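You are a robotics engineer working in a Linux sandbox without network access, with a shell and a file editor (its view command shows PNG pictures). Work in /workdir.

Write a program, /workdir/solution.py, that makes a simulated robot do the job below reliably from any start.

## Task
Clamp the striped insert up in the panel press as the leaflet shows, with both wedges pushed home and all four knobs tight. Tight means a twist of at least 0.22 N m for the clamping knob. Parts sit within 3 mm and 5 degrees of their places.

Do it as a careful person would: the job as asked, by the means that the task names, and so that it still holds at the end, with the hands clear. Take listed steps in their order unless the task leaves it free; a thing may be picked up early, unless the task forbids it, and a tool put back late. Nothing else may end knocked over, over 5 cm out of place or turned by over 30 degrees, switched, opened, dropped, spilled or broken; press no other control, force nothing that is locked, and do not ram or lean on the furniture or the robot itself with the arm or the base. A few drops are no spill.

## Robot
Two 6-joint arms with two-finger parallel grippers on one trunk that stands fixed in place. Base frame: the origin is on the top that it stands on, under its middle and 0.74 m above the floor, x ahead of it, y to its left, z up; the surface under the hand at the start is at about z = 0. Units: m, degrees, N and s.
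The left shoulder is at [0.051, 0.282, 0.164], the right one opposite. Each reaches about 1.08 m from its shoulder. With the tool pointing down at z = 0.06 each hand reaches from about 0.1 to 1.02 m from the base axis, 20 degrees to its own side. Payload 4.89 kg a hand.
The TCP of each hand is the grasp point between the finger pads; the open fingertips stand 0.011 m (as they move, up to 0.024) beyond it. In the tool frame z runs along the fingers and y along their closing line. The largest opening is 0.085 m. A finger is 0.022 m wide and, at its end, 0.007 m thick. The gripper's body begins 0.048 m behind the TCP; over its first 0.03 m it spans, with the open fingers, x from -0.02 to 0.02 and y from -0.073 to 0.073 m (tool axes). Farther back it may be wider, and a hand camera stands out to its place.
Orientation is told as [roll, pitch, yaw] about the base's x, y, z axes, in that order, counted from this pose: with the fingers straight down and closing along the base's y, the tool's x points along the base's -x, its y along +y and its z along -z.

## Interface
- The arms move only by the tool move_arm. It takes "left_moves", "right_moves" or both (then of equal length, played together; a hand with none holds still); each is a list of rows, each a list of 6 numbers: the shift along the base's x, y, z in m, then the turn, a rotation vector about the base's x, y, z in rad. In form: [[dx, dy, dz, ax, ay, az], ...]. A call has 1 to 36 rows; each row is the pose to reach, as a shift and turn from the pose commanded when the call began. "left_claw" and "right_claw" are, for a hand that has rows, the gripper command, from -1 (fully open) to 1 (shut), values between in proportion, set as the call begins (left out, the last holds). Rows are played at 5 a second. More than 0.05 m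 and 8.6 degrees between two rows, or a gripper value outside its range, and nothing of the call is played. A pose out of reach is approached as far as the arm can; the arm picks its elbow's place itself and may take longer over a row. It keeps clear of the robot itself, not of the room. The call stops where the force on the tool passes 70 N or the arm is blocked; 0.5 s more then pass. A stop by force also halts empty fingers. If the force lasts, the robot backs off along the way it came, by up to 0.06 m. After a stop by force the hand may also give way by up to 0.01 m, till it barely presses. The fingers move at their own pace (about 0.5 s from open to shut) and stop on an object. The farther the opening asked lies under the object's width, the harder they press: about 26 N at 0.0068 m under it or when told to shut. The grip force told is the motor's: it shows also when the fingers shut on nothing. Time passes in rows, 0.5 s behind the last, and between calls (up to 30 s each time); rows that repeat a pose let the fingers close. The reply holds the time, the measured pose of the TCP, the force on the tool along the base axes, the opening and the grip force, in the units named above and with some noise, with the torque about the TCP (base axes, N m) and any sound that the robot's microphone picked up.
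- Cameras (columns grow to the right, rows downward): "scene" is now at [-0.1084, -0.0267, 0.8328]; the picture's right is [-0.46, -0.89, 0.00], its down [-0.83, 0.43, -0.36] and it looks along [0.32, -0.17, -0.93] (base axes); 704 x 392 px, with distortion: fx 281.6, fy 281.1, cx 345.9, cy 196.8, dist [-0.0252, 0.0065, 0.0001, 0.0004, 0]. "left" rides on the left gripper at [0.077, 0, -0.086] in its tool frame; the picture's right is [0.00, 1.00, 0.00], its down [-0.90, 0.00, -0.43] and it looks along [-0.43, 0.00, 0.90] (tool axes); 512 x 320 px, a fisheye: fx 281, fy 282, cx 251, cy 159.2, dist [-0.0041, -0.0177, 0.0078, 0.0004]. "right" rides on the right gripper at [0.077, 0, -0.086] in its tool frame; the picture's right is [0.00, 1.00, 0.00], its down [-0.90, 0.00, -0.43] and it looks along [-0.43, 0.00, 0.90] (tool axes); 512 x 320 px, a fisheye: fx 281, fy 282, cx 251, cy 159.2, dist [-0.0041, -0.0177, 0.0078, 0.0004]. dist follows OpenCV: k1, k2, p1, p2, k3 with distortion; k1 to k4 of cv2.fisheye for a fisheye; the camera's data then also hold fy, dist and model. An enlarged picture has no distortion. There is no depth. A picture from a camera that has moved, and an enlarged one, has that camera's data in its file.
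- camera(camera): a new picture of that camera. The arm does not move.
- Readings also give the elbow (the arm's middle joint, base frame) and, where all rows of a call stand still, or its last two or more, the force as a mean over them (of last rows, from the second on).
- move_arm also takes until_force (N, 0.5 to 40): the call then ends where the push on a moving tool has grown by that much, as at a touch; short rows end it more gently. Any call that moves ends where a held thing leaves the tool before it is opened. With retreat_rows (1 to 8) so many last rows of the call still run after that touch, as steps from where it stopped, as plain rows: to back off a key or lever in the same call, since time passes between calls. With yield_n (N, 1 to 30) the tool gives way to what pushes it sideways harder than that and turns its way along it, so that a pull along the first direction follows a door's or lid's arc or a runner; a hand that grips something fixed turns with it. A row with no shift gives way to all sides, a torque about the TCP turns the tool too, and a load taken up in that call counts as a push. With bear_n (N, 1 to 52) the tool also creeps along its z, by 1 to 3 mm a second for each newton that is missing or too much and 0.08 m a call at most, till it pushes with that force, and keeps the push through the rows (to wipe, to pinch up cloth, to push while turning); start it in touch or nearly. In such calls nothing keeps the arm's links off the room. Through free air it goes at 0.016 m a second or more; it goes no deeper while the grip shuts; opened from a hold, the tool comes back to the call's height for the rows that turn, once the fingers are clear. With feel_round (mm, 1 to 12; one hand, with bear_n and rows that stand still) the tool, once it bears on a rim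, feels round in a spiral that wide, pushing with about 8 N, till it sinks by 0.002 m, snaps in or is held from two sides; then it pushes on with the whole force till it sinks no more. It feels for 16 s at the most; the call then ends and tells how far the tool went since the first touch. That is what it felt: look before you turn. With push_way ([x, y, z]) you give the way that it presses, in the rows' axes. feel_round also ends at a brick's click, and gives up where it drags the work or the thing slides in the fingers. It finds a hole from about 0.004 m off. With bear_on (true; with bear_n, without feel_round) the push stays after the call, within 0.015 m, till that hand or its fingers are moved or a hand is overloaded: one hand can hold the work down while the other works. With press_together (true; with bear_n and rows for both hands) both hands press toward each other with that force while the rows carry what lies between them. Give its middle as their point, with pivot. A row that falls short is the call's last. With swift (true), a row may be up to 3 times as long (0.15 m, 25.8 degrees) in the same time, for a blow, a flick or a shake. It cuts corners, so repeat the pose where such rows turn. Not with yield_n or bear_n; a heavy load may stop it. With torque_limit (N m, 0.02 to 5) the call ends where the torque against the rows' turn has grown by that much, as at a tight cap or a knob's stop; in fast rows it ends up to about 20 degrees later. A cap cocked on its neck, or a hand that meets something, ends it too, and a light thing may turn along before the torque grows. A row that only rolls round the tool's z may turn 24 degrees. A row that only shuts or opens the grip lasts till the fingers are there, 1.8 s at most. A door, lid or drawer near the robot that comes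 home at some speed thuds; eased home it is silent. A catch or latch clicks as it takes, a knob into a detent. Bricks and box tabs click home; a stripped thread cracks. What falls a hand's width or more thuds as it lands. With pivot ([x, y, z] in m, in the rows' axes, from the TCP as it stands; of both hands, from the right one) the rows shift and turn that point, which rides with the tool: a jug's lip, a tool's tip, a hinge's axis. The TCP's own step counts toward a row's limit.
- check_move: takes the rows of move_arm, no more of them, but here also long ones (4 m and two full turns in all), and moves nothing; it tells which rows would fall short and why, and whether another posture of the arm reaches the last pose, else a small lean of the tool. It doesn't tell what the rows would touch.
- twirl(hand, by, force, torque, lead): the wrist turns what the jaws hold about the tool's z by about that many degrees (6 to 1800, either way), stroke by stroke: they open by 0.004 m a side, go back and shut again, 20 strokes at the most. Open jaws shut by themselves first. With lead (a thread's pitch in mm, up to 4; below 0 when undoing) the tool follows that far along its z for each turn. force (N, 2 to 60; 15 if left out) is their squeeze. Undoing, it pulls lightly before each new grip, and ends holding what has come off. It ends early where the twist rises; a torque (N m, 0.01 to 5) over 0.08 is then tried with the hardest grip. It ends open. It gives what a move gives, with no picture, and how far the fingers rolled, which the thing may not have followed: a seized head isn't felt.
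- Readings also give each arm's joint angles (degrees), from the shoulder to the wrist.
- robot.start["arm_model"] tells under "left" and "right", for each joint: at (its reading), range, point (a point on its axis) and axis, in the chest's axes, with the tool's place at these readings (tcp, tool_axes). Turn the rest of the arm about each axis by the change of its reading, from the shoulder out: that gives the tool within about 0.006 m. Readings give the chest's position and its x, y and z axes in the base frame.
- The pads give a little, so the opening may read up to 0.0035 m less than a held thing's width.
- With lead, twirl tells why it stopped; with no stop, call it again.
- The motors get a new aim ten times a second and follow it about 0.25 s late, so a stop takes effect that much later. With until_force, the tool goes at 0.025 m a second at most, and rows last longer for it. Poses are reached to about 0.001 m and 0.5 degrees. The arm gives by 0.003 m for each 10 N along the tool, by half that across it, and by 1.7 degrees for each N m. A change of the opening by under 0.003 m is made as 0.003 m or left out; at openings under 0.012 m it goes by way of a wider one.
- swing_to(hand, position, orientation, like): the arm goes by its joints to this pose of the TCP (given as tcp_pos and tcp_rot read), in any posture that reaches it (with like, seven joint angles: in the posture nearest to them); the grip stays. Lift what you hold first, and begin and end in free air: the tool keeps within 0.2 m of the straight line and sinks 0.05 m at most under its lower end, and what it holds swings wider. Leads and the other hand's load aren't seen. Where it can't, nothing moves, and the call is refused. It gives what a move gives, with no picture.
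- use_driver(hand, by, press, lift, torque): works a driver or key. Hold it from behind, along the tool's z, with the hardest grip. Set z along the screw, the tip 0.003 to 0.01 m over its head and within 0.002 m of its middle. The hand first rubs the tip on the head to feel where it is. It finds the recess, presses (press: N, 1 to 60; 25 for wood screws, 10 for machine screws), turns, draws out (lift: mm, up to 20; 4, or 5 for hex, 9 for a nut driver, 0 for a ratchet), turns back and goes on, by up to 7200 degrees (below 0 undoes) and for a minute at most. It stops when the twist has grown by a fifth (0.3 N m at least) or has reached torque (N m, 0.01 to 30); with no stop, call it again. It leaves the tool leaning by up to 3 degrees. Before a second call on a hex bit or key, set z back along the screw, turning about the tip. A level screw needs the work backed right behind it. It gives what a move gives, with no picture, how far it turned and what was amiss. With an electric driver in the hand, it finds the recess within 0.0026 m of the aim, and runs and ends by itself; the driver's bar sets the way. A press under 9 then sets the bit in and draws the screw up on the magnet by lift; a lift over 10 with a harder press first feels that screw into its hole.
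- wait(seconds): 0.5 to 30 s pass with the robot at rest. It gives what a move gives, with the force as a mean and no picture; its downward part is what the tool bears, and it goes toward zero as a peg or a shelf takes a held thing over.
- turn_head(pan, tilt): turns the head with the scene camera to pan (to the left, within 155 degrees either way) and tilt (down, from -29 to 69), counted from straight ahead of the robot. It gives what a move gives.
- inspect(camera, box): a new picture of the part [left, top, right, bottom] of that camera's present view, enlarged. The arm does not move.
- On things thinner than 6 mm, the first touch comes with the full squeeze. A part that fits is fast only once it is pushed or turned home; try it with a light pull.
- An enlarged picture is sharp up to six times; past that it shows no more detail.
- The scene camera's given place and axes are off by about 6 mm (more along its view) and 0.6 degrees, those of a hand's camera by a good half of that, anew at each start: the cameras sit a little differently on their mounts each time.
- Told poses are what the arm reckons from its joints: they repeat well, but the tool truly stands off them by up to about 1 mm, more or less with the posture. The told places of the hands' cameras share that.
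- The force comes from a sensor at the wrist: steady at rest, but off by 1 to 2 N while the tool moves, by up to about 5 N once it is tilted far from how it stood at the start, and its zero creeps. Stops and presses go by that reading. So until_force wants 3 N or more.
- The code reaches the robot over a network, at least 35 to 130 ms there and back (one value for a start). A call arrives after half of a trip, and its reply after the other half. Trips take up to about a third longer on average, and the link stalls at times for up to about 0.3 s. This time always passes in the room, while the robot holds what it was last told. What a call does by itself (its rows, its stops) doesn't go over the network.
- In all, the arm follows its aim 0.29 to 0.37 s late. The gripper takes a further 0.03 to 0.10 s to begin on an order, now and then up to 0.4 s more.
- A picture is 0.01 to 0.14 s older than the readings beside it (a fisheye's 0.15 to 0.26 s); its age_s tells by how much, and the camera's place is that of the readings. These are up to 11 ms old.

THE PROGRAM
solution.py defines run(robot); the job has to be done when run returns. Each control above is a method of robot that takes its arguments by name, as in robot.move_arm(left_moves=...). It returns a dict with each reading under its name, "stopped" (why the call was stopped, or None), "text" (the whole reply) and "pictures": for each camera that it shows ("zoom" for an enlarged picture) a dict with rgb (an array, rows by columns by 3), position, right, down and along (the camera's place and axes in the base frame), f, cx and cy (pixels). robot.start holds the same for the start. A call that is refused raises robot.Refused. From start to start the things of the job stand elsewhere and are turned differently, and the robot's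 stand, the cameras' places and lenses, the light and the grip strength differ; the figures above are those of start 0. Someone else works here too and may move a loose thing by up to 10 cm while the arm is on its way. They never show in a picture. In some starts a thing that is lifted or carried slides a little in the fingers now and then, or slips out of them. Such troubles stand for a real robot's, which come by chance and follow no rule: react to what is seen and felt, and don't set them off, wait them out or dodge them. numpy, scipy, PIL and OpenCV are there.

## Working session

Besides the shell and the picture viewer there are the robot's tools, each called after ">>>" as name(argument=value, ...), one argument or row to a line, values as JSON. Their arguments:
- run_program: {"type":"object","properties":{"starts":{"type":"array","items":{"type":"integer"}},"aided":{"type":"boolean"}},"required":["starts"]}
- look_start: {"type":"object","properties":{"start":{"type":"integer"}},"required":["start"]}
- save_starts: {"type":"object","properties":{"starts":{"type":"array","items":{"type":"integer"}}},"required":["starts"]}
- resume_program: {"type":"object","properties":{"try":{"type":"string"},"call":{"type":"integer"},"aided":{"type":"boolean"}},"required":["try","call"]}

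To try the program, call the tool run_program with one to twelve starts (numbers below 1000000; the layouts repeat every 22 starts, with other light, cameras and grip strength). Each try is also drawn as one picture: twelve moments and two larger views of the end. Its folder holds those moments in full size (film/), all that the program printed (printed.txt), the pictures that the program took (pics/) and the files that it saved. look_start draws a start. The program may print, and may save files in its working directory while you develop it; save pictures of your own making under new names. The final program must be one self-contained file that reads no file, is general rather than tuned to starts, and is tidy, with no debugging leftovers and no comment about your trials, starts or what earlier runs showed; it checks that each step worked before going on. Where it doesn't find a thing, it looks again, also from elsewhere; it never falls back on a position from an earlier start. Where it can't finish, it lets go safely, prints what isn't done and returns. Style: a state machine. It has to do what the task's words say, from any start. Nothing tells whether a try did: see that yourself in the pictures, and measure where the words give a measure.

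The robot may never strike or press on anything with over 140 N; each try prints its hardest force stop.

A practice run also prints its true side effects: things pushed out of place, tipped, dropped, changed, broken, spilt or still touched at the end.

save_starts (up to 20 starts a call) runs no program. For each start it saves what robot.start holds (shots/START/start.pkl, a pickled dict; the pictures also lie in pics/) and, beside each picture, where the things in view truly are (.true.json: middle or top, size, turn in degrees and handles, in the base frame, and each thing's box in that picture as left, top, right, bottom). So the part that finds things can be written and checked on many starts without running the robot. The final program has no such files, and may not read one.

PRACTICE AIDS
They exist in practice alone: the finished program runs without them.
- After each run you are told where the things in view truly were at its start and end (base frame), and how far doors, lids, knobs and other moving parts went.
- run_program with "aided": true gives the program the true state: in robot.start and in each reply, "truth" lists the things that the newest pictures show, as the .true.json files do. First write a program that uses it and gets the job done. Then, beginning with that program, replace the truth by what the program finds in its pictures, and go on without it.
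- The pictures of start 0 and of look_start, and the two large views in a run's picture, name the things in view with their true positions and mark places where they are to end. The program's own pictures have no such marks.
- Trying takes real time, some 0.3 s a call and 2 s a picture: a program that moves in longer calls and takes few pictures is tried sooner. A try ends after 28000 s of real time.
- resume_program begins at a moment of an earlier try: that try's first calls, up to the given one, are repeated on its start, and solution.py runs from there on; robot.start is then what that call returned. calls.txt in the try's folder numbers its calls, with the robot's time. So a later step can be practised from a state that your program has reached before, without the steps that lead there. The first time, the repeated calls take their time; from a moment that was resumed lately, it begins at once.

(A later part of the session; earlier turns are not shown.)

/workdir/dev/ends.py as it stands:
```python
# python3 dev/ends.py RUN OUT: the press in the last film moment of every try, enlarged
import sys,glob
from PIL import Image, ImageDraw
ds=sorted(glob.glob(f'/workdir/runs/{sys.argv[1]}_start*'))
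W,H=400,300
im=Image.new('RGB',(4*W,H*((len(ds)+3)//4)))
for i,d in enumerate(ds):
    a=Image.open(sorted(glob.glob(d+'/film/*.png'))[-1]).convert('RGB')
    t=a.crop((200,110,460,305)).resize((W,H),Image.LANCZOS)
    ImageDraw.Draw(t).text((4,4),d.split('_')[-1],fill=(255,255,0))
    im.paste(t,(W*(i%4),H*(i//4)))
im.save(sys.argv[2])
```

>>> run_program(
  starts=[1012,1013,1014,1015,1016,1017,1018,1019,1020,1021],
)

```text
start 1012: the program ran to its end; ended at 1414 s after 739 calls; force stops 0; side effects: none; picture: runs/045_start1012/film.png
truly, at the start (base frame, m): maple stave middle [0.202, -0.32, 0.007], turned 131.0 degrees; walnut strip middle [0.189, -0.193, 0.007], turned 175.0 degrees; padauk stave middle [0.317, -0.277, 0.007], turned -87.0 degrees; walnut strip middle [0.419, -0.334, 0.007], turned -99.0 degrees; maple stave middle [0.463, -0.103, 0.007], turned -87.0 degrees; pressure bar middle [0.511, -0.419, 0.006], turned 119.0 degrees; wedge middle [0.592, 0.216, 0.006], turned -72.0 degrees; caul middle [0.293, 0.101, 0.01], turned -92.0 degrees; wedge middle [0.473, 0.252, 0.006], turned -91.0 degrees; caul middle [0.333, 0.156, 0.01], turned -85.0 degrees; thick washer middle [0.21, 0.208, 0.013], turned -90.0 degrees; thick washer middle [0.259, 0.21, 0.013], turned -87.0 degrees; thick washer middle [0.33, 0.208, 0.013], turned -90.0 degrees; thick washer middle [0.373, 0.209, 0.013], turned -94.0 degrees; clamping knob middle [0.291, 0.299, 0.012], turned -126.0 degrees; clamping knob middle [0.071, 0.141, 0.012], turned 101.0 degrees
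truly, at the end (base frame, m): maple stave middle [0.365, -0.071, 0.031], turned 90.0 degrees; walnut strip middle [0.341, -0.07, 0.031], turned 90.0 degrees; padauk stave middle [0.317, -0.07, 0.031], turned -90.0 degrees; walnut strip middle [0.293, -0.071, 0.031], turned -90.0 degrees; maple stave middle [0.269, -0.071, 0.031], turned -90.0 degrees; pressure bar middle [0.242, -0.07, 0.03], turned 90.0 degrees; wedge middle [0.224, -0.004, 0.03], turned 94.0 degrees; caul middle [0.303, -0.13, 0.048], turned -90.0 degrees; wedge middle [0.224, -0.136, 0.03], turned -94.0 degrees; caul middle [0.304, -0.011, 0.048], turned -90.0 degrees; thick washer middle [0.408, -0.129, 0.059], turned -102.0 degrees; thick washer middle [0.2, -0.01, 0.059], turned -87.0 degrees; thick washer middle [0.407, -0.01, 0.059], turned -110.0 degrees; clamping knob middle [0.408, -0.01, 0.073], turned 143.0 degrees; clamping knob middle [0.2, -0.13, 0.073], turned 177.0 degrees; clamping knob middle [0.408, -0.13, 0.073], turned 24.0 degrees
approach: the wedge isn't where it was seen
approach: the wedge isn't where it was seen
approach: the wedge isn't where it was seen
Done: the insert is clamped up in the press.

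start 1013: the program ran to its end; ended at 1337 s after 707 calls; force stops 0; side effects: none; picture: runs/045_start1013/film.png
truly, at the start (base frame, m): maple stave middle [0.168, -0.282, 0.007], turned -95.0 degrees; walnut strip middle [0.221, -0.394, 0.007], turned 88.0 degrees; padauk stave middle [0.318, -0.307, 0.007], turned -93.0 degrees; walnut strip middle [0.363, -0.302, 0.007], turned -90.0 degrees; maple stave middle [0.408, -0.289, 0.007], turned -87.0 degrees; pressure bar middle [0.555, -0.366, 0.006], turned -38.0 degrees; wedge middle [0.462, 0.119, 0.006], turned 106.0 degrees; caul middle [0.258, 0.1, 0.01], turned -90.0 degrees; wedge middle [0.439, -0.012, 0.006], turned 87.0 degrees; caul middle [0.275, 0.15, 0.01], turned -90.0 degrees; thick washer middle [0.225, 0.208, 0.013], turned -84.0 degrees; thick washer middle [0.27, 0.208, 0.013], turned -90.0 degrees; thick washer middle [0.319, 0.209, 0.013], turned -87.0 degrees; thick washer middle [0.38, 0.205, 0.013], turned -94.0 degrees; clamping knob middle [0.415, 0.284, 0.012], turned 151.0 degrees; clamping knob middle [0.106, 0.207, 0.012], turned 50.0 degrees
truly, at the end (base frame, m): maple stave middle [0.269, -0.07, 0.031], turned -90.0 degrees; walnut strip middle [0.293, -0.07, 0.031], turned 90.0 degrees; padauk stave middle [0.317, -0.071, 0.031], turned -90.0 degrees; walnut strip middle [0.341, -0.071, 0.031], turned -90.0 degrees; maple stave middle [0.365, -0.07, 0.031], turned -90.0 degrees; pressure bar middle [0.242, -0.07, 0.03], turned 90.0 degrees; wedge middle [0.224, -0.004, 0.03], turned 94.0 degrees; caul middle [0.304, -0.01, 0.048], turned -90.0 degrees; wedge middle [0.225, -0.136, 0.03], turned -94.0 degrees; caul middle [0.304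, -0.129, 0.048], turned -90.0 degrees; thick washer middle [0.2, -0.13, 0.059], turned -81.0 degrees; thick washer middle [0.2, -0.009, 0.059], turned -88.0 degrees; thick washer middle [0.408, -0.13, 0.059], turned -91.0 degrees; thick washer middle [0.408, -0.01, 0.059], turned -93.0 degrees; clamping knob middle [0.2, -0.13, 0.073], turned 111.0 degrees; clamping knob middle [0.2, -0.01, 0.073], turned 136.0 degrees
pick: the fingers met something beside the maple stave
Done: the insert is clamped up in the press.

start 1014: the program ran to its end; ended at 1319 s after 670 calls; force stops 0; side effects: none; picture: runs/045_start1014/film.png
truly, at the start (base frame, m): maple stave middle [0.205, -0.327, 0.007], turned -86.0 degrees; walnut strip middle [0.255, -0.352, 0.007], turned -90.0 degrees; padauk stave middle [0.303, -0.344, 0.007], turned -93.0 degrees; walnut strip middle [0.371, -0.38, 0.007], turned -83.0 degrees; maple stave middle [0.426, -0.356, 0.007], turned 92.0 degrees; pressure bar middle [0.474, -0.352, 0.006], turned -90.0 degrees; wedge middle [0.22, 0.211, 0.006], turned 23.0 degrees; caul middle [0.362, 0.013, 0.01], turned -88.0 degrees; wedge middle [0.56, 0.21, 0.006], turned -76.0 degrees; caul middle [0.325, 0.108, 0.01], turned -90.0 degrees; thick washer middle [0.21, 0.158, 0.013], turned -90.0 degrees; thick washer middle [0.282, 0.156, 0.013], turned -93.0 degrees; thick washer middle [0.33, 0.158, 0.013], turned -90.0 degrees; thick washer middle [0.401, 0.157, 0.013], turned -87.0 degrees; clamping knob middle [0.161, 0.312, 0.012], turned 116.0 degrees; clamping knob middle [0.351, 0.212, 0.012], turned 96.0 degrees
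truly, at the end (base frame, m): maple stave middle [0.269, -0.12, 0.031], turned -90.0 degrees; walnut strip middle [0.293, -0.119, 0.031], turned -90.0 degrees; padauk stave middle [0.317, -0.119, 0.031], turned -90.0 degrees; walnut strip middle [0.341, -0.119, 0.031], turned -90.0 degrees; maple stave middle [0.365, -0.119, 0.031], turned 90.0 degrees; pressure bar middle [0.242, -0.12, 0.03], turned -90.0 degrees; wedge middle [0.224, -0.053, 0.03], turned 94.0 degrees; caul middle [0.305, -0.18, 0.048], turned -90.0 degrees; wedge middle [0.225, -0.186, 0.03], turned -94.0 degrees; caul middle [0.304, -0.06, 0.048], turned -90.0 degrees; thick washer middle [0.408, -0.18, 0.059], turned -91.0 degrees; thick washer middle [0.2, -0.059, 0.059], turned -95.0 degrees; thick washer middle [0.2, -0.179, 0.059], turned -121.0 degrees; thick washer middle [0.408, -0.06, 0.059], turned -102.0 degrees; clamping knob middle [0.408, -0.18, 0.073], turned -46.0 degrees; clamping knob middle [0.408, -0.06, 0.073], turned 16.0 degrees
Done: the insert is clamped up in the press.

start 1015: the program ran to its end; ended at 1299 s after 669 calls; force stops 0; side effects: none; picture: runs/045_start1015/film.png
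truly, at the start (base frame, m): maple stave middle [0.223, -0.385, 0.007], turned -94.0 degrees; walnut strip middle [0.046, -0.13, 0.007], turned -39.0 degrees; padauk stave middle [0.307, -0.39, 0.007], turned -87.0 degrees; walnut strip middle [0.361, -0.342, 0.007], turned -88.0 degrees; maple stave middle [0.412, -0.399, 0.007], turned -95.0 degrees; pressure bar middle [0.465, -0.245, 0.006], turned -88.0 degrees; wedge middle [0.436, 0.271, 0.006], turned 88.0 degrees; caul middle [0.3, 0.033, 0.01], turned -79.0 degrees; wedge middle [0.541, 0.147, 0.006], turned 38.0 degrees; caul middle [0.336, 0.106, 0.01], turned -89.0 degrees; thick washer middle [0.212, 0.156, 0.013], turned -79.0 degrees; thick washer middle [0.252, 0.156, 0.013], turned -89.0 degrees; thick washer middle [0.33, 0.158, 0.013], turned -90.0 degrees; thick washer middle [0.394, 0.16, 0.013], turned -80.0 degrees; clamping knob middle [0.076, 0.09, 0.012], turned 56.0 degrees; clamping knob middle [0.2, 0.222, 0.012], turned -31.0 degrees
truly, at the end (base frame, m): maple stave middle [0.269, -0.121, 0.031], turned -90.0 degrees; walnut strip middle [0.293, -0.12, 0.031], turned -90.0 degrees; padauk stave middle [0.317, -0.119, 0.031], turned -90.0 degrees; walnut strip middle [0.341, -0.119, 0.031], turned -90.0 degrees; maple stave middle [0.365, -0.12, 0.031], turned -90.0 degrees; pressure bar middle [0.242, -0.12, 0.03], turned -90.0 degrees; wedge middle [0.224, -0.053, 0.03], turned 94.0 degrees; caul middle [0.304, -0.18, 0.048], turned -90.0 degrees; wedge middle [0.225, -0.186, 0.03], turned -94.0 degrees; caul middle [0.304, -0.06, 0.048], turned -90.0 degrees; thick washer middle [0.2, -0.059, 0.059], turned 12.0 degrees; thick washer middle [0.408, -0.06, 0.059], turned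 -91.0 degrees; thick washer middle [0.2, -0.18, 0.059], turned -132.0 degrees; thick washer middle [0.408, -0.179, 0.059], turned -97.0 degrees; clamping knob middle [0.408, -0.06, 0.073], turned 18.0 degrees; clamping knob middle [0.2, -0.18, 0.073], turned 81.0 degrees
pick: the fingers met something beside the wedge
Done: the insert is clamped up in the press.

start 1016: the program ran to its end; ended at 1569 s after 898 calls; force stops 0; side effects: none; picture: runs/045_start1016/film.png
truly, at the start (base frame, m): maple stave middle [0.042, -0.202, 0.007], turned -56.0 degrees; walnut strip middle [0.142, -0.298, 0.007], turned -93.0 degrees; padauk stave middle [0.197, -0.298, 0.007], turned -92.0 degrees; walnut strip middle [0.281, -0.303, 0.007], turned -103.0 degrees; maple stave middle [0.428, -0.393, 0.007], turned 37.0 degrees; pressure bar middle [0.359, -0.127, 0.006], turned -89.0 degrees; wedge middle [0.243, 0.253, 0.006], turned -179.0 degrees; caul middle [0.182, 0.09, 0.01], turned -89.0 degrees; wedge middle [0.458, 0.252, 0.006], turned 126.0 degrees; caul middle [0.184, 0.152, 0.01], turned -98.0 degrees; thick washer middle [0.11, 0.208, 0.013], turned -90.0 degrees; thick washer middle [0.17, 0.208, 0.013], turned -90.0 degrees; thick washer middle [0.235, 0.207, 0.013], turned -91.0 degrees; thick washer middle [0.29, 0.208, 0.013], turned -90.0 degrees; clamping knob middle [0.376, 0.283, 0.012], turned 12.0 degrees; clamping knob middle [0.214, 0.395, 0.012], turned 30.0 degrees
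truly, at the end (base frame, m): maple stave middle [0.169, -0.07, 0.031], turned -90.0 degrees; walnut strip middle [0.193, -0.07, 0.031], turned -90.0 degrees; padauk stave middle [0.217, -0.07, 0.031], turned -90.0 degrees; walnut strip middle [0.241, -0.07, 0.031], turned -90.0 degrees; maple stave middle [0.265, -0.07, 0.031], turned 90.0 degrees; pressure bar middle [0.142, -0.07, 0.03], turned -90.0 degrees; wedge middle [0.125, -0.004, 0.03], turned 94.0 degrees; caul middle [0.203, -0.009, 0.048], turned -90.0 degrees; wedge middle [0.125, -0.136, 0.03], turned -94.0 degrees; caul middle [0.204, -0.13, 0.048], turned -90.0 degrees; thick washer middle [0.101, -0.009, 0.059], turned -74.0 degrees; thick washer middle [0.1, -0.129, 0.059], turned -88.0 degrees; thick washer middle [0.307, -0.13, 0.059], turned -90.0 degrees; thick washer middle [0.308, -0.009, 0.059], turned -89.0 degrees; clamping knob middle [0.1, -0.13, 0.073], turned -6.0 degrees; clamping knob middle [0.1, -0.01, 0.073], turned -14.0 degrees
pick: the fingers didn't shut on the knob
start_thread: the knob doesn't catch the thread
Done: the insert is clamped up in the press.

start 1017: the program ran to its end; ended at 1319 s after 677 calls; force stops 0; side effects: none; picture: runs/045_start1017/film.png
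truly, at the start (base frame, m): maple stave middle [0.204, -0.365, 0.007], turned -80.0 degrees; walnut strip middle [0.07, -0.211, 0.007], turned 73.0 degrees; padauk stave middle [0.294, -0.277, 0.007], turned -93.0 degrees; walnut strip middle [0.363, -0.302, 0.007], turned -90.0 degrees; maple stave middle [0.412, -0.331, 0.007], turned -96.0 degrees; pressure bar middle [0.473, -0.307, 0.006], turned -90.0 degrees; wedge middle [0.427, 0.055, 0.006], turned 1.0 degrees; caul middle [0.303, 0.09, 0.01], turned -90.0 degrees; wedge middle [0.508, 0.229, 0.006], turned 91.0 degrees; caul middle [0.363, 0.152, 0.01], turned -89.0 degrees; thick washer middle [0.221, 0.209, 0.013], turned -88.0 degrees; thick washer middle [0.27, 0.208, 0.013], turned -90.0 degrees; thick washer middle [0.35, 0.209, 0.013], turned -92.0 degrees; thick washer middle [0.39, 0.208, 0.013], turned -90.0 degrees; clamping knob middle [0.237, 0.349, 0.012], turned -78.0 degrees; clamping knob middle [0.092, 0.169, 0.012], turned -63.0 degrees
truly, at the end (base frame, m): maple stave middle [0.269, -0.07, 0.031], turned -90.0 degrees; walnut strip middle [0.293, -0.07, 0.031], turned 90.0 degrees; padauk stave middle [0.317, -0.069, 0.031], turned -90.0 degrees; walnut strip middle [0.341, -0.069, 0.031], turned -90.0 degrees; maple stave middle [0.365, -0.069, 0.031], turned -90.0 degrees; pressure bar middle [0.242, -0.07, 0.03], turned -90.0 degrees; wedge middle [0.224, -0.003, 0.03], turned 94.0 degrees; caul middle [0.304, -0.13, 0.048], turned -90.0 degrees; wedge middle [0.225, -0.136, 0.03], turned -94.0 degrees; caul middle [0.304, -0.01, 0.048], turned -90.0 degrees; thick washer middle [0.2, -0.13, 0.059], turned -118.0 degrees; thick washer middle [0.408, -0.13, 0.059],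 turned -91.0 degrees; thick washer middle [0.2, -0.009, 0.059], turned -104.0 degrees; thick washer middle [0.408, -0.01, 0.059], turned -105.0 degrees; clamping knob middle [0.408, -0.01, 0.073], turned -145.0 degrees; clamping knob middle [0.2, -0.13, 0.073], turned -25.0 degrees
pick: the fingers met something beside the padauk stave
Done: the insert is clamped up in the press.

start 1018: the program ran to its end; ended at 1295 s after 686 calls; force stops 0; side effects: none; picture: runs/045_start1018/film.png
truly, at the start (base frame, m): maple stave middle [0.05, -0.236, 0.007], turned 176.0 degrees; walnut strip middle [0.242, -0.365, 0.007], turned -90.0 degrees; padauk stave middle [0.304, -0.391, 0.007], turned -96.0 degrees; walnut strip middle [0.366, -0.321, 0.007], turned -89.0 degrees; maple stave middle [0.41, -0.332, 0.007], turned 92.0 degrees; pressure bar middle [0.465, -0.376, 0.006], turned -84.0 degrees; wedge middle [0.429, 0.089, 0.006], turned 167.0 degrees; caul middle [0.34, 0.034, 0.01], turned -86.0 degrees; wedge middle [0.164, 0.266, 0.006], turned -148.0 degrees; caul middle [0.298, 0.34, 0.01], turned 177.0 degrees; thick washer middle [0.21, 0.158, 0.013], turned -90.0 degrees; thick washer middle [0.27, 0.158, 0.013], turned -90.0 degrees; thick washer middle [0.33, 0.158, 0.013], turned -90.0 degrees; thick washer middle [0.39, 0.158, 0.013], turned -90.0 degrees; clamping knob middle [0.097, 0.059, 0.012], turned 101.0 degrees; clamping knob middle [0.157, 0.016, 0.012], turned 76.0 degrees
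truly, at the end (base frame, m): maple stave middle [0.365, -0.12, 0.031], turned 90.0 degrees; walnut strip middle [0.341, -0.12, 0.031], turned -90.0 degrees; padauk stave middle [0.317, -0.12, 0.031], turned -90.0 degrees; walnut strip middle [0.293, -0.12, 0.031], turned -90.0 degrees; maple stave middle [0.269, -0.119, 0.031], turned 90.0 degrees; pressure bar middle [0.242, -0.12, 0.03], turned -90.0 degrees; wedge middle [0.225, -0.054, 0.03], turned 94.0 degrees; caul middle [0.305, -0.06, 0.048], turned -90.0 degrees; wedge middle [0.224, -0.186, 0.03], turned -94.0 degrees; caul middle [0.304, -0.18, 0.048], turned 90.0 degrees; thick washer middle [0.408, -0.179, 0.059], turned -92.0 degrees; thick washer middle [0.2, -0.06, 0.059], turned -91.0 degrees; thick washer middle [0.2, -0.18, 0.059], turned -121.0 degrees; thick washer middle [0.408, -0.06, 0.059], turned -102.0 degrees; clamping knob middle [0.2, -0.18, 0.073], turned -163.0 degrees; clamping knob middle [0.2, -0.06, 0.073], turned 128.0 degrees
pick: the fingers didn't shut on the wedge
Done: the insert is clamped up in the press.

start 1019: the program ran to its end; ended at 1342 s after 722 calls; force stops 0; side effects: none; picture: runs/045_start1019/film.png
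truly, at the start (base frame, m): maple stave middle [0.243, -0.363, 0.007], turned 87.0 degrees; walnut strip middle [0.097, -0.231, 0.007], turned -69.0 degrees; padauk stave middle [0.309, -0.352, 0.007], turned -90.0 degrees; walnut strip middle [0.37, -0.352, 0.007], turned -94.0 degrees; maple stave middle [0.185, -0.38, 0.007], turned 88.0 degrees; pressure bar middle [0.486, -0.41, 0.006], turned 2.0 degrees; wedge middle [0.322, 0.333, 0.006], turned 135.0 degrees; caul middle [0.252, 0.009, 0.01], turned -91.0 degrees; wedge middle [0.465, 0.31, 0.006], turned 18.0 degrees; caul middle [0.215, 0.081, 0.01], turned -89.0 degrees; thick washer middle [0.21, 0.158, 0.013], turned -90.0 degrees; thick washer middle [0.271, 0.159, 0.013], turned -84.0 degrees; thick washer middle [0.335, 0.159, 0.013], turned -85.0 degrees; thick washer middle [0.39, 0.158, 0.013], turned -90.0 degrees; clamping knob middle [0.18, 0.213, 0.012], turned -110.0 degrees; clamping knob middle [0.528, 0.161, 0.012], turned 144.0 degrees
truly, at the end (base frame, m): maple stave middle [0.365, -0.12, 0.031], turned 90.0 degrees; walnut strip middle [0.341, -0.12, 0.031], turned -90.0 degrees; padauk stave middle [0.317, -0.12, 0.031], turned -90.0 degrees; walnut strip middle [0.293, -0.12, 0.031], turned -90.0 degrees; maple stave middle [0.269, -0.12, 0.031], turned 90.0 degrees; pressure bar middle [0.242, -0.12, 0.03], turned 90.0 degrees; wedge middle [0.225, -0.054, 0.03], turned 94.0 degrees; caul middle [0.304, -0.18, 0.048], turned -90.0 degrees; wedge middle [0.224, -0.186, 0.03], turned -94.0 degrees; caul middle [0.304, -0.06, 0.048], turned -90.0 degrees; thick washer middle [0.2, -0.18, 0.059], turned -91.0 degrees; thick washer middle [0.408, -0.181, 0.059], turned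 -102.0 degrees; thick washer middle [0.2, -0.059, 0.059], turned -87.0 degrees; thick washer middle [0.408, -0.06, 0.059], turned -124.0 degrees; clamping knob middle [0.408, -0.18, 0.073], turned 137.0 degrees; clamping knob middle [0.408, -0.06, 0.073], turned 136.0 degrees
carry: the arm was stopped on its way: stopped in row 5 (left hand): the held thing left the tool; the commanded pose is now the measured one
Done: the insert is clamped up in the press.

start 1020: the program ran to its end; ended at 1274 s after 672 calls; force stops 0; side effects: none; picture: runs/045_start1020/film.png
truly, at the start (base frame, m): maple stave middle [0.097, -0.193, 0.007], turned -67.0 degrees; walnut strip middle [0.185, -0.312, 0.007], turned -93.0 degrees; padauk stave middle [0.307, -0.35, 0.007], turned -102.0 degrees; walnut strip middle [0.233, -0.361, 0.007], turned -93.0 degrees; maple stave middle [0.413, -0.308, 0.007], turned -91.0 degrees; pressure bar middle [0.465, -0.323, 0.006], turned -91.0 degrees; wedge middle [0.333, 0.341, 0.006], turned -72.0 degrees; caul middle [0.462, -0.026, 0.01], turned -175.0 degrees; wedge middle [0.593, 0.29, 0.006], turned -99.0 degrees; caul middle [0.204, 0.255, 0.01], turned 90.0 degrees; thick washer middle [0.226, 0.206, 0.013], turned -89.0 degrees; thick washer middle [0.27, 0.208, 0.013], turned -90.0 degrees; thick washer middle [0.339, 0.21, 0.013], turned -93.0 degrees; thick washer middle [0.39, 0.211, 0.013], turned -89.0 degrees; clamping knob middle [0.194, 0.311, 0.012], turned 41.0 degrees; clamping knob middle [0.437, 0.297, 0.012], turned 105.0 degrees
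truly, at the end (base frame, m): maple stave middle [0.269, -0.07, 0.031], turned -90.0 degrees; walnut strip middle [0.341, -0.07, 0.031], turned -90.0 degrees; padauk stave middle [0.317, -0.07, 0.031], turned -90.0 degrees; walnut strip middle [0.293, -0.071, 0.031], turned -90.0 degrees; maple stave middle [0.365, -0.069, 0.031], turned -90.0 degrees; pressure bar middle [0.242, -0.07, 0.03], turned -90.0 degrees; wedge middle [0.225, -0.136, 0.03], turned -94.0 degrees; caul middle [0.304, -0.01, 0.048], turned 90.0 degrees; wedge middle [0.224, -0.003, 0.03], turned 94.0 degrees; caul middle [0.304, -0.129, 0.048], turned 90.0 degrees; thick washer middle [0.408, -0.13, 0.059], turned -88.0 degrees; thick washer middle [0.2, -0.13, 0.059], turned -89.0 degrees; thick washer middle [0.2, -0.009, 0.059], turned -93.0 degrees; thick washer middle [0.408, -0.01, 0.059], turned -77.0 degrees; clamping knob middle [0.408, -0.01, 0.073], turned -30.0 degrees; clamping knob middle [0.2, -0.13, 0.073], turned 125.0 degrees
Done: the insert is clamped up in the press.

start 1021: the program ran to its end; ended at 1249 s after 675 calls; force stops 0; side effects: none; picture: runs/045_start1021/film.png
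truly, at the start (base frame, m): maple stave middle [0.264, -0.354, 0.007], turned -90.0 degrees; walnut strip middle [0.211, -0.347, 0.007], turned -98.0 degrees; padauk stave middle [0.136, -0.225, 0.007], turned 100.0 degrees; walnut strip middle [0.371, -0.401, 0.007], turned -85.0 degrees; maple stave middle [0.417, -0.352, 0.007], turned -90.0 degrees; pressure bar middle [0.46, -0.294, 0.006], turned -92.0 degrees; wedge middle [0.499, 0.094, 0.006], turned 95.0 degrees; caul middle [0.199, 0.02, 0.01], turned -87.0 degrees; wedge middle [0.488, 0.212, 0.006], turned -36.0 degrees; caul middle [0.293, 0.087, 0.01], turned -83.0 degrees; thick washer middle [0.222, 0.159, 0.013], turned -89.0 degrees; thick washer middle [0.276, 0.159, 0.013], turned -95.0 degrees; thick washer middle [0.33, 0.158, 0.013], turned -90.0 degrees; thick washer middle [0.399, 0.161, 0.013], turned -93.0 degrees; clamping knob middle [0.223, 0.275, 0.012], turned 155.0 degrees; clamping knob middle [0.101, -0.078, 0.012], turned -78.0 degrees
truly, at the end (base frame, m): maple stave middle [0.365, -0.12, 0.031], turned -90.0 degrees; walnut strip middle [0.341, -0.12, 0.031], turned -90.0 degrees; padauk stave middle [0.317, -0.12, 0.031], turned 90.0 degrees; walnut strip middle [0.293, -0.119, 0.031], turned -90.0 degrees; maple stave middle [0.269, -0.12, 0.031], turned -90.0 degrees; pressure bar middle [0.242, -0.12, 0.03], turned -90.0 degrees; wedge middle [0.225, -0.054, 0.03], turned 94.0 degrees; caul middle [0.305, -0.18, 0.048], turned -90.0 degrees; wedge middle [0.225, -0.186, 0.03], turned -94.0 degrees; caul middle [0.305, -0.06, 0.048], turned -90.0 degrees; thick washer middle [0.2, -0.059, 0.059], turned 12.0 degrees; thick washer middle [0.2, -0.18, 0.059],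 turned -93.0 degrees; thick washer middle [0.408, -0.061, 0.059], turned -91.0 degrees; thick washer middle [0.408, -0.18, 0.059], turned -105.0 degrees; clamping knob middle [0.408, -0.06, 0.073], turned 33.0 degrees; clamping knob middle [0.408, -0.18, 0.073], turned 14.0 degrees
Done: the insert is clamped up in the press.
```

```bash
cd /workdir
for d in runs/04[45]_start*; do cmp -s solution.py $d/solution.py || echo "differs: $d"; done; ls -d runs/04[45]_start* | wc -l
python3 dev/ends.py 045 /tmp/ends045.png
echo "--- left the tool:"; grep -c "left the tool" runs/04[45]_start*/printed.txt | grep -v ":0"
echo "--- shifted in the fingers:"; grep -cE "tipped in the fingers|doesn't show in the hand" runs/04[45]_start*/printed.txt | grep -v ":0"
echo "--- missed grips:"; grep -cE "didn't shut|met something" runs/04[45]_start*/printed.txt | grep -v ":0"
echo "--- not where seen:"; grep -c "isn't where" runs/04[45]_start*/printed.txt | grep -v ":0"
```

```text
22
--- left the tool:
runs/044_start1001/printed.txt:1
runs/044_start1004/printed.txt:1
runs/044_start1005/printed.txt:1
runs/044_start1006/printed.txt:1
runs/044_start1010/printed.txt:1
runs/044_start1011/printed.txt:1
runs/045_start1019/printed.txt:1
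--- shifted in the fingers:
runs/044_start1000/printed.txt:1
runs/044_start1006/printed.txt:2
runs/044_start1009/printed.txt:1
--- missed grips:
runs/044_start1002/printed.txt:1
runs/045_start1013/printed.txt:1
runs/045_start1015/printed.txt:1
runs/045_start1016/printed.txt:1
runs/045_start1017/printed.txt:1
runs/045_start1018/printed.txt:1
--- not where seen:
runs/044_start1004/printed.txt:2
runs/044_start1005/printed.txt:1
runs/044_start1007/printed.txt:1
runs/044_start1008/printed.txt:2
runs/044_start1011/printed.txt:1
runs/045_start1012/printed.txt:3
```

View /tmp/ends045.png

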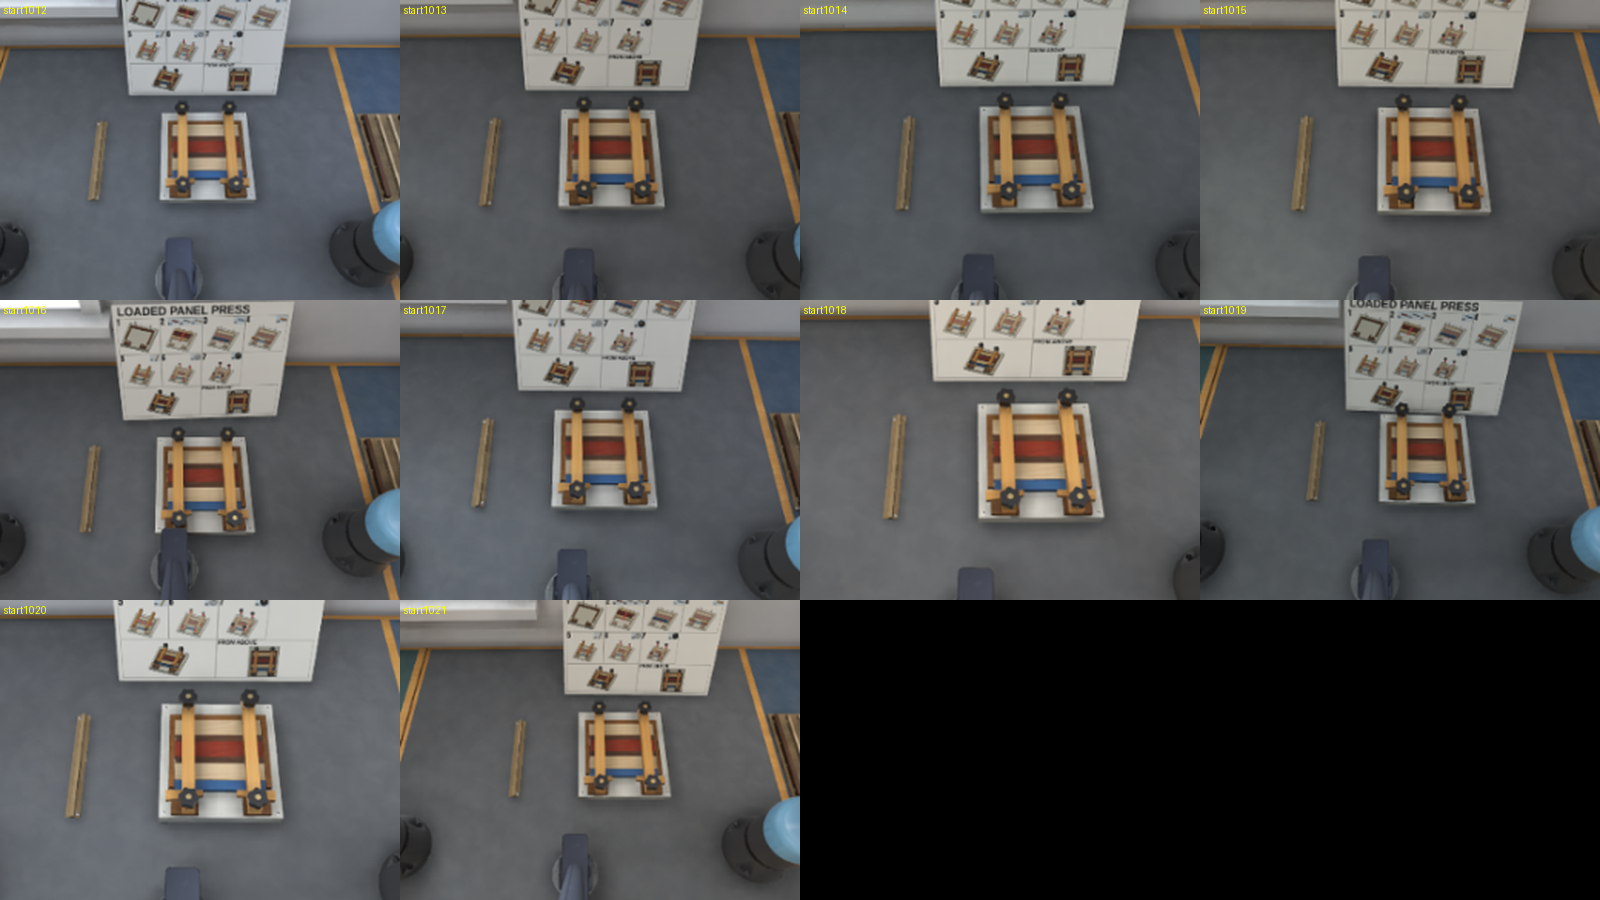

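View /workdir/runs/045_start1016/film.png

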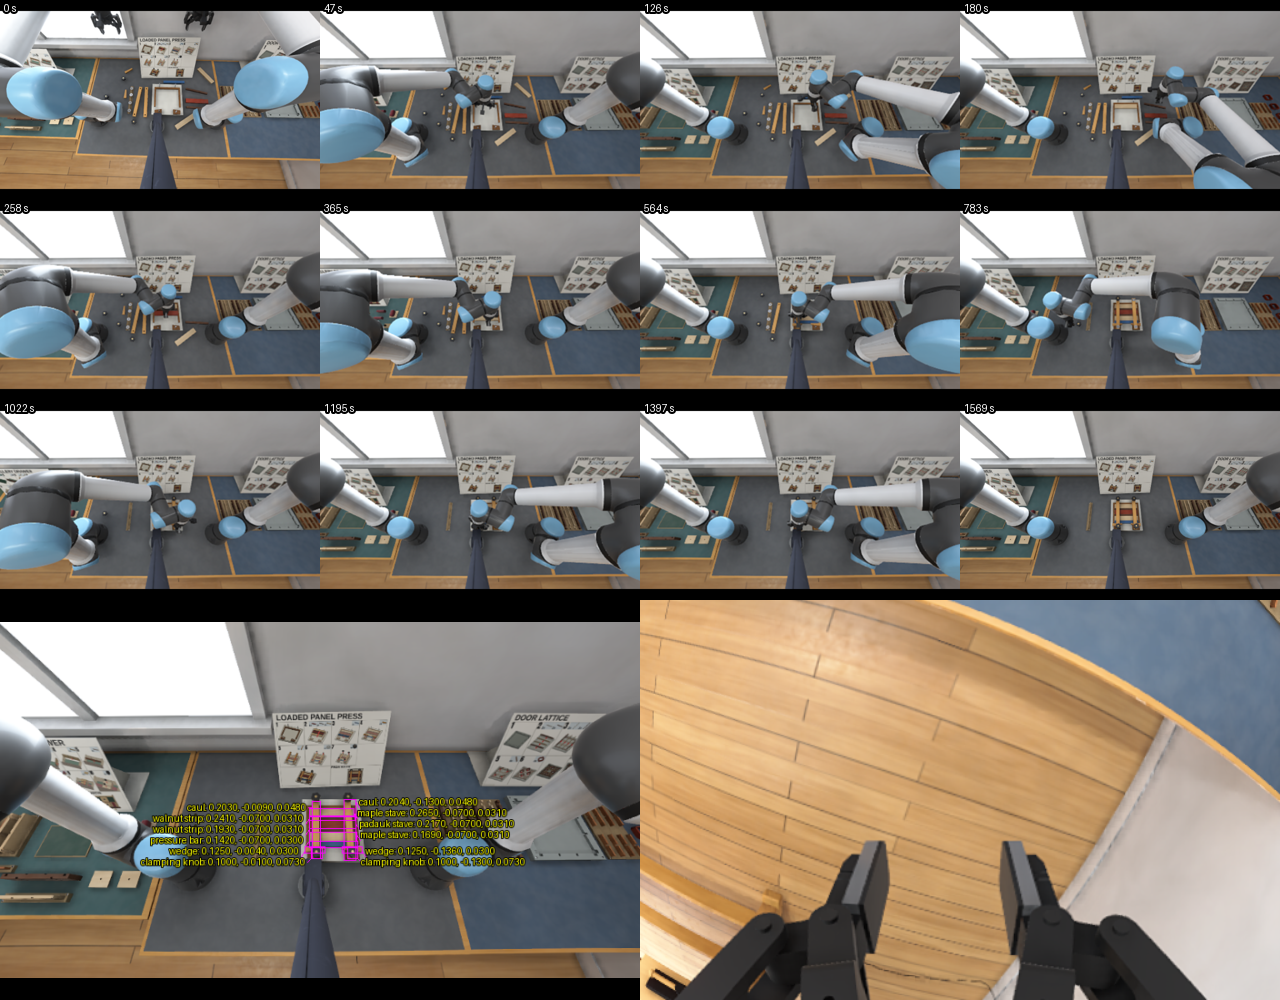

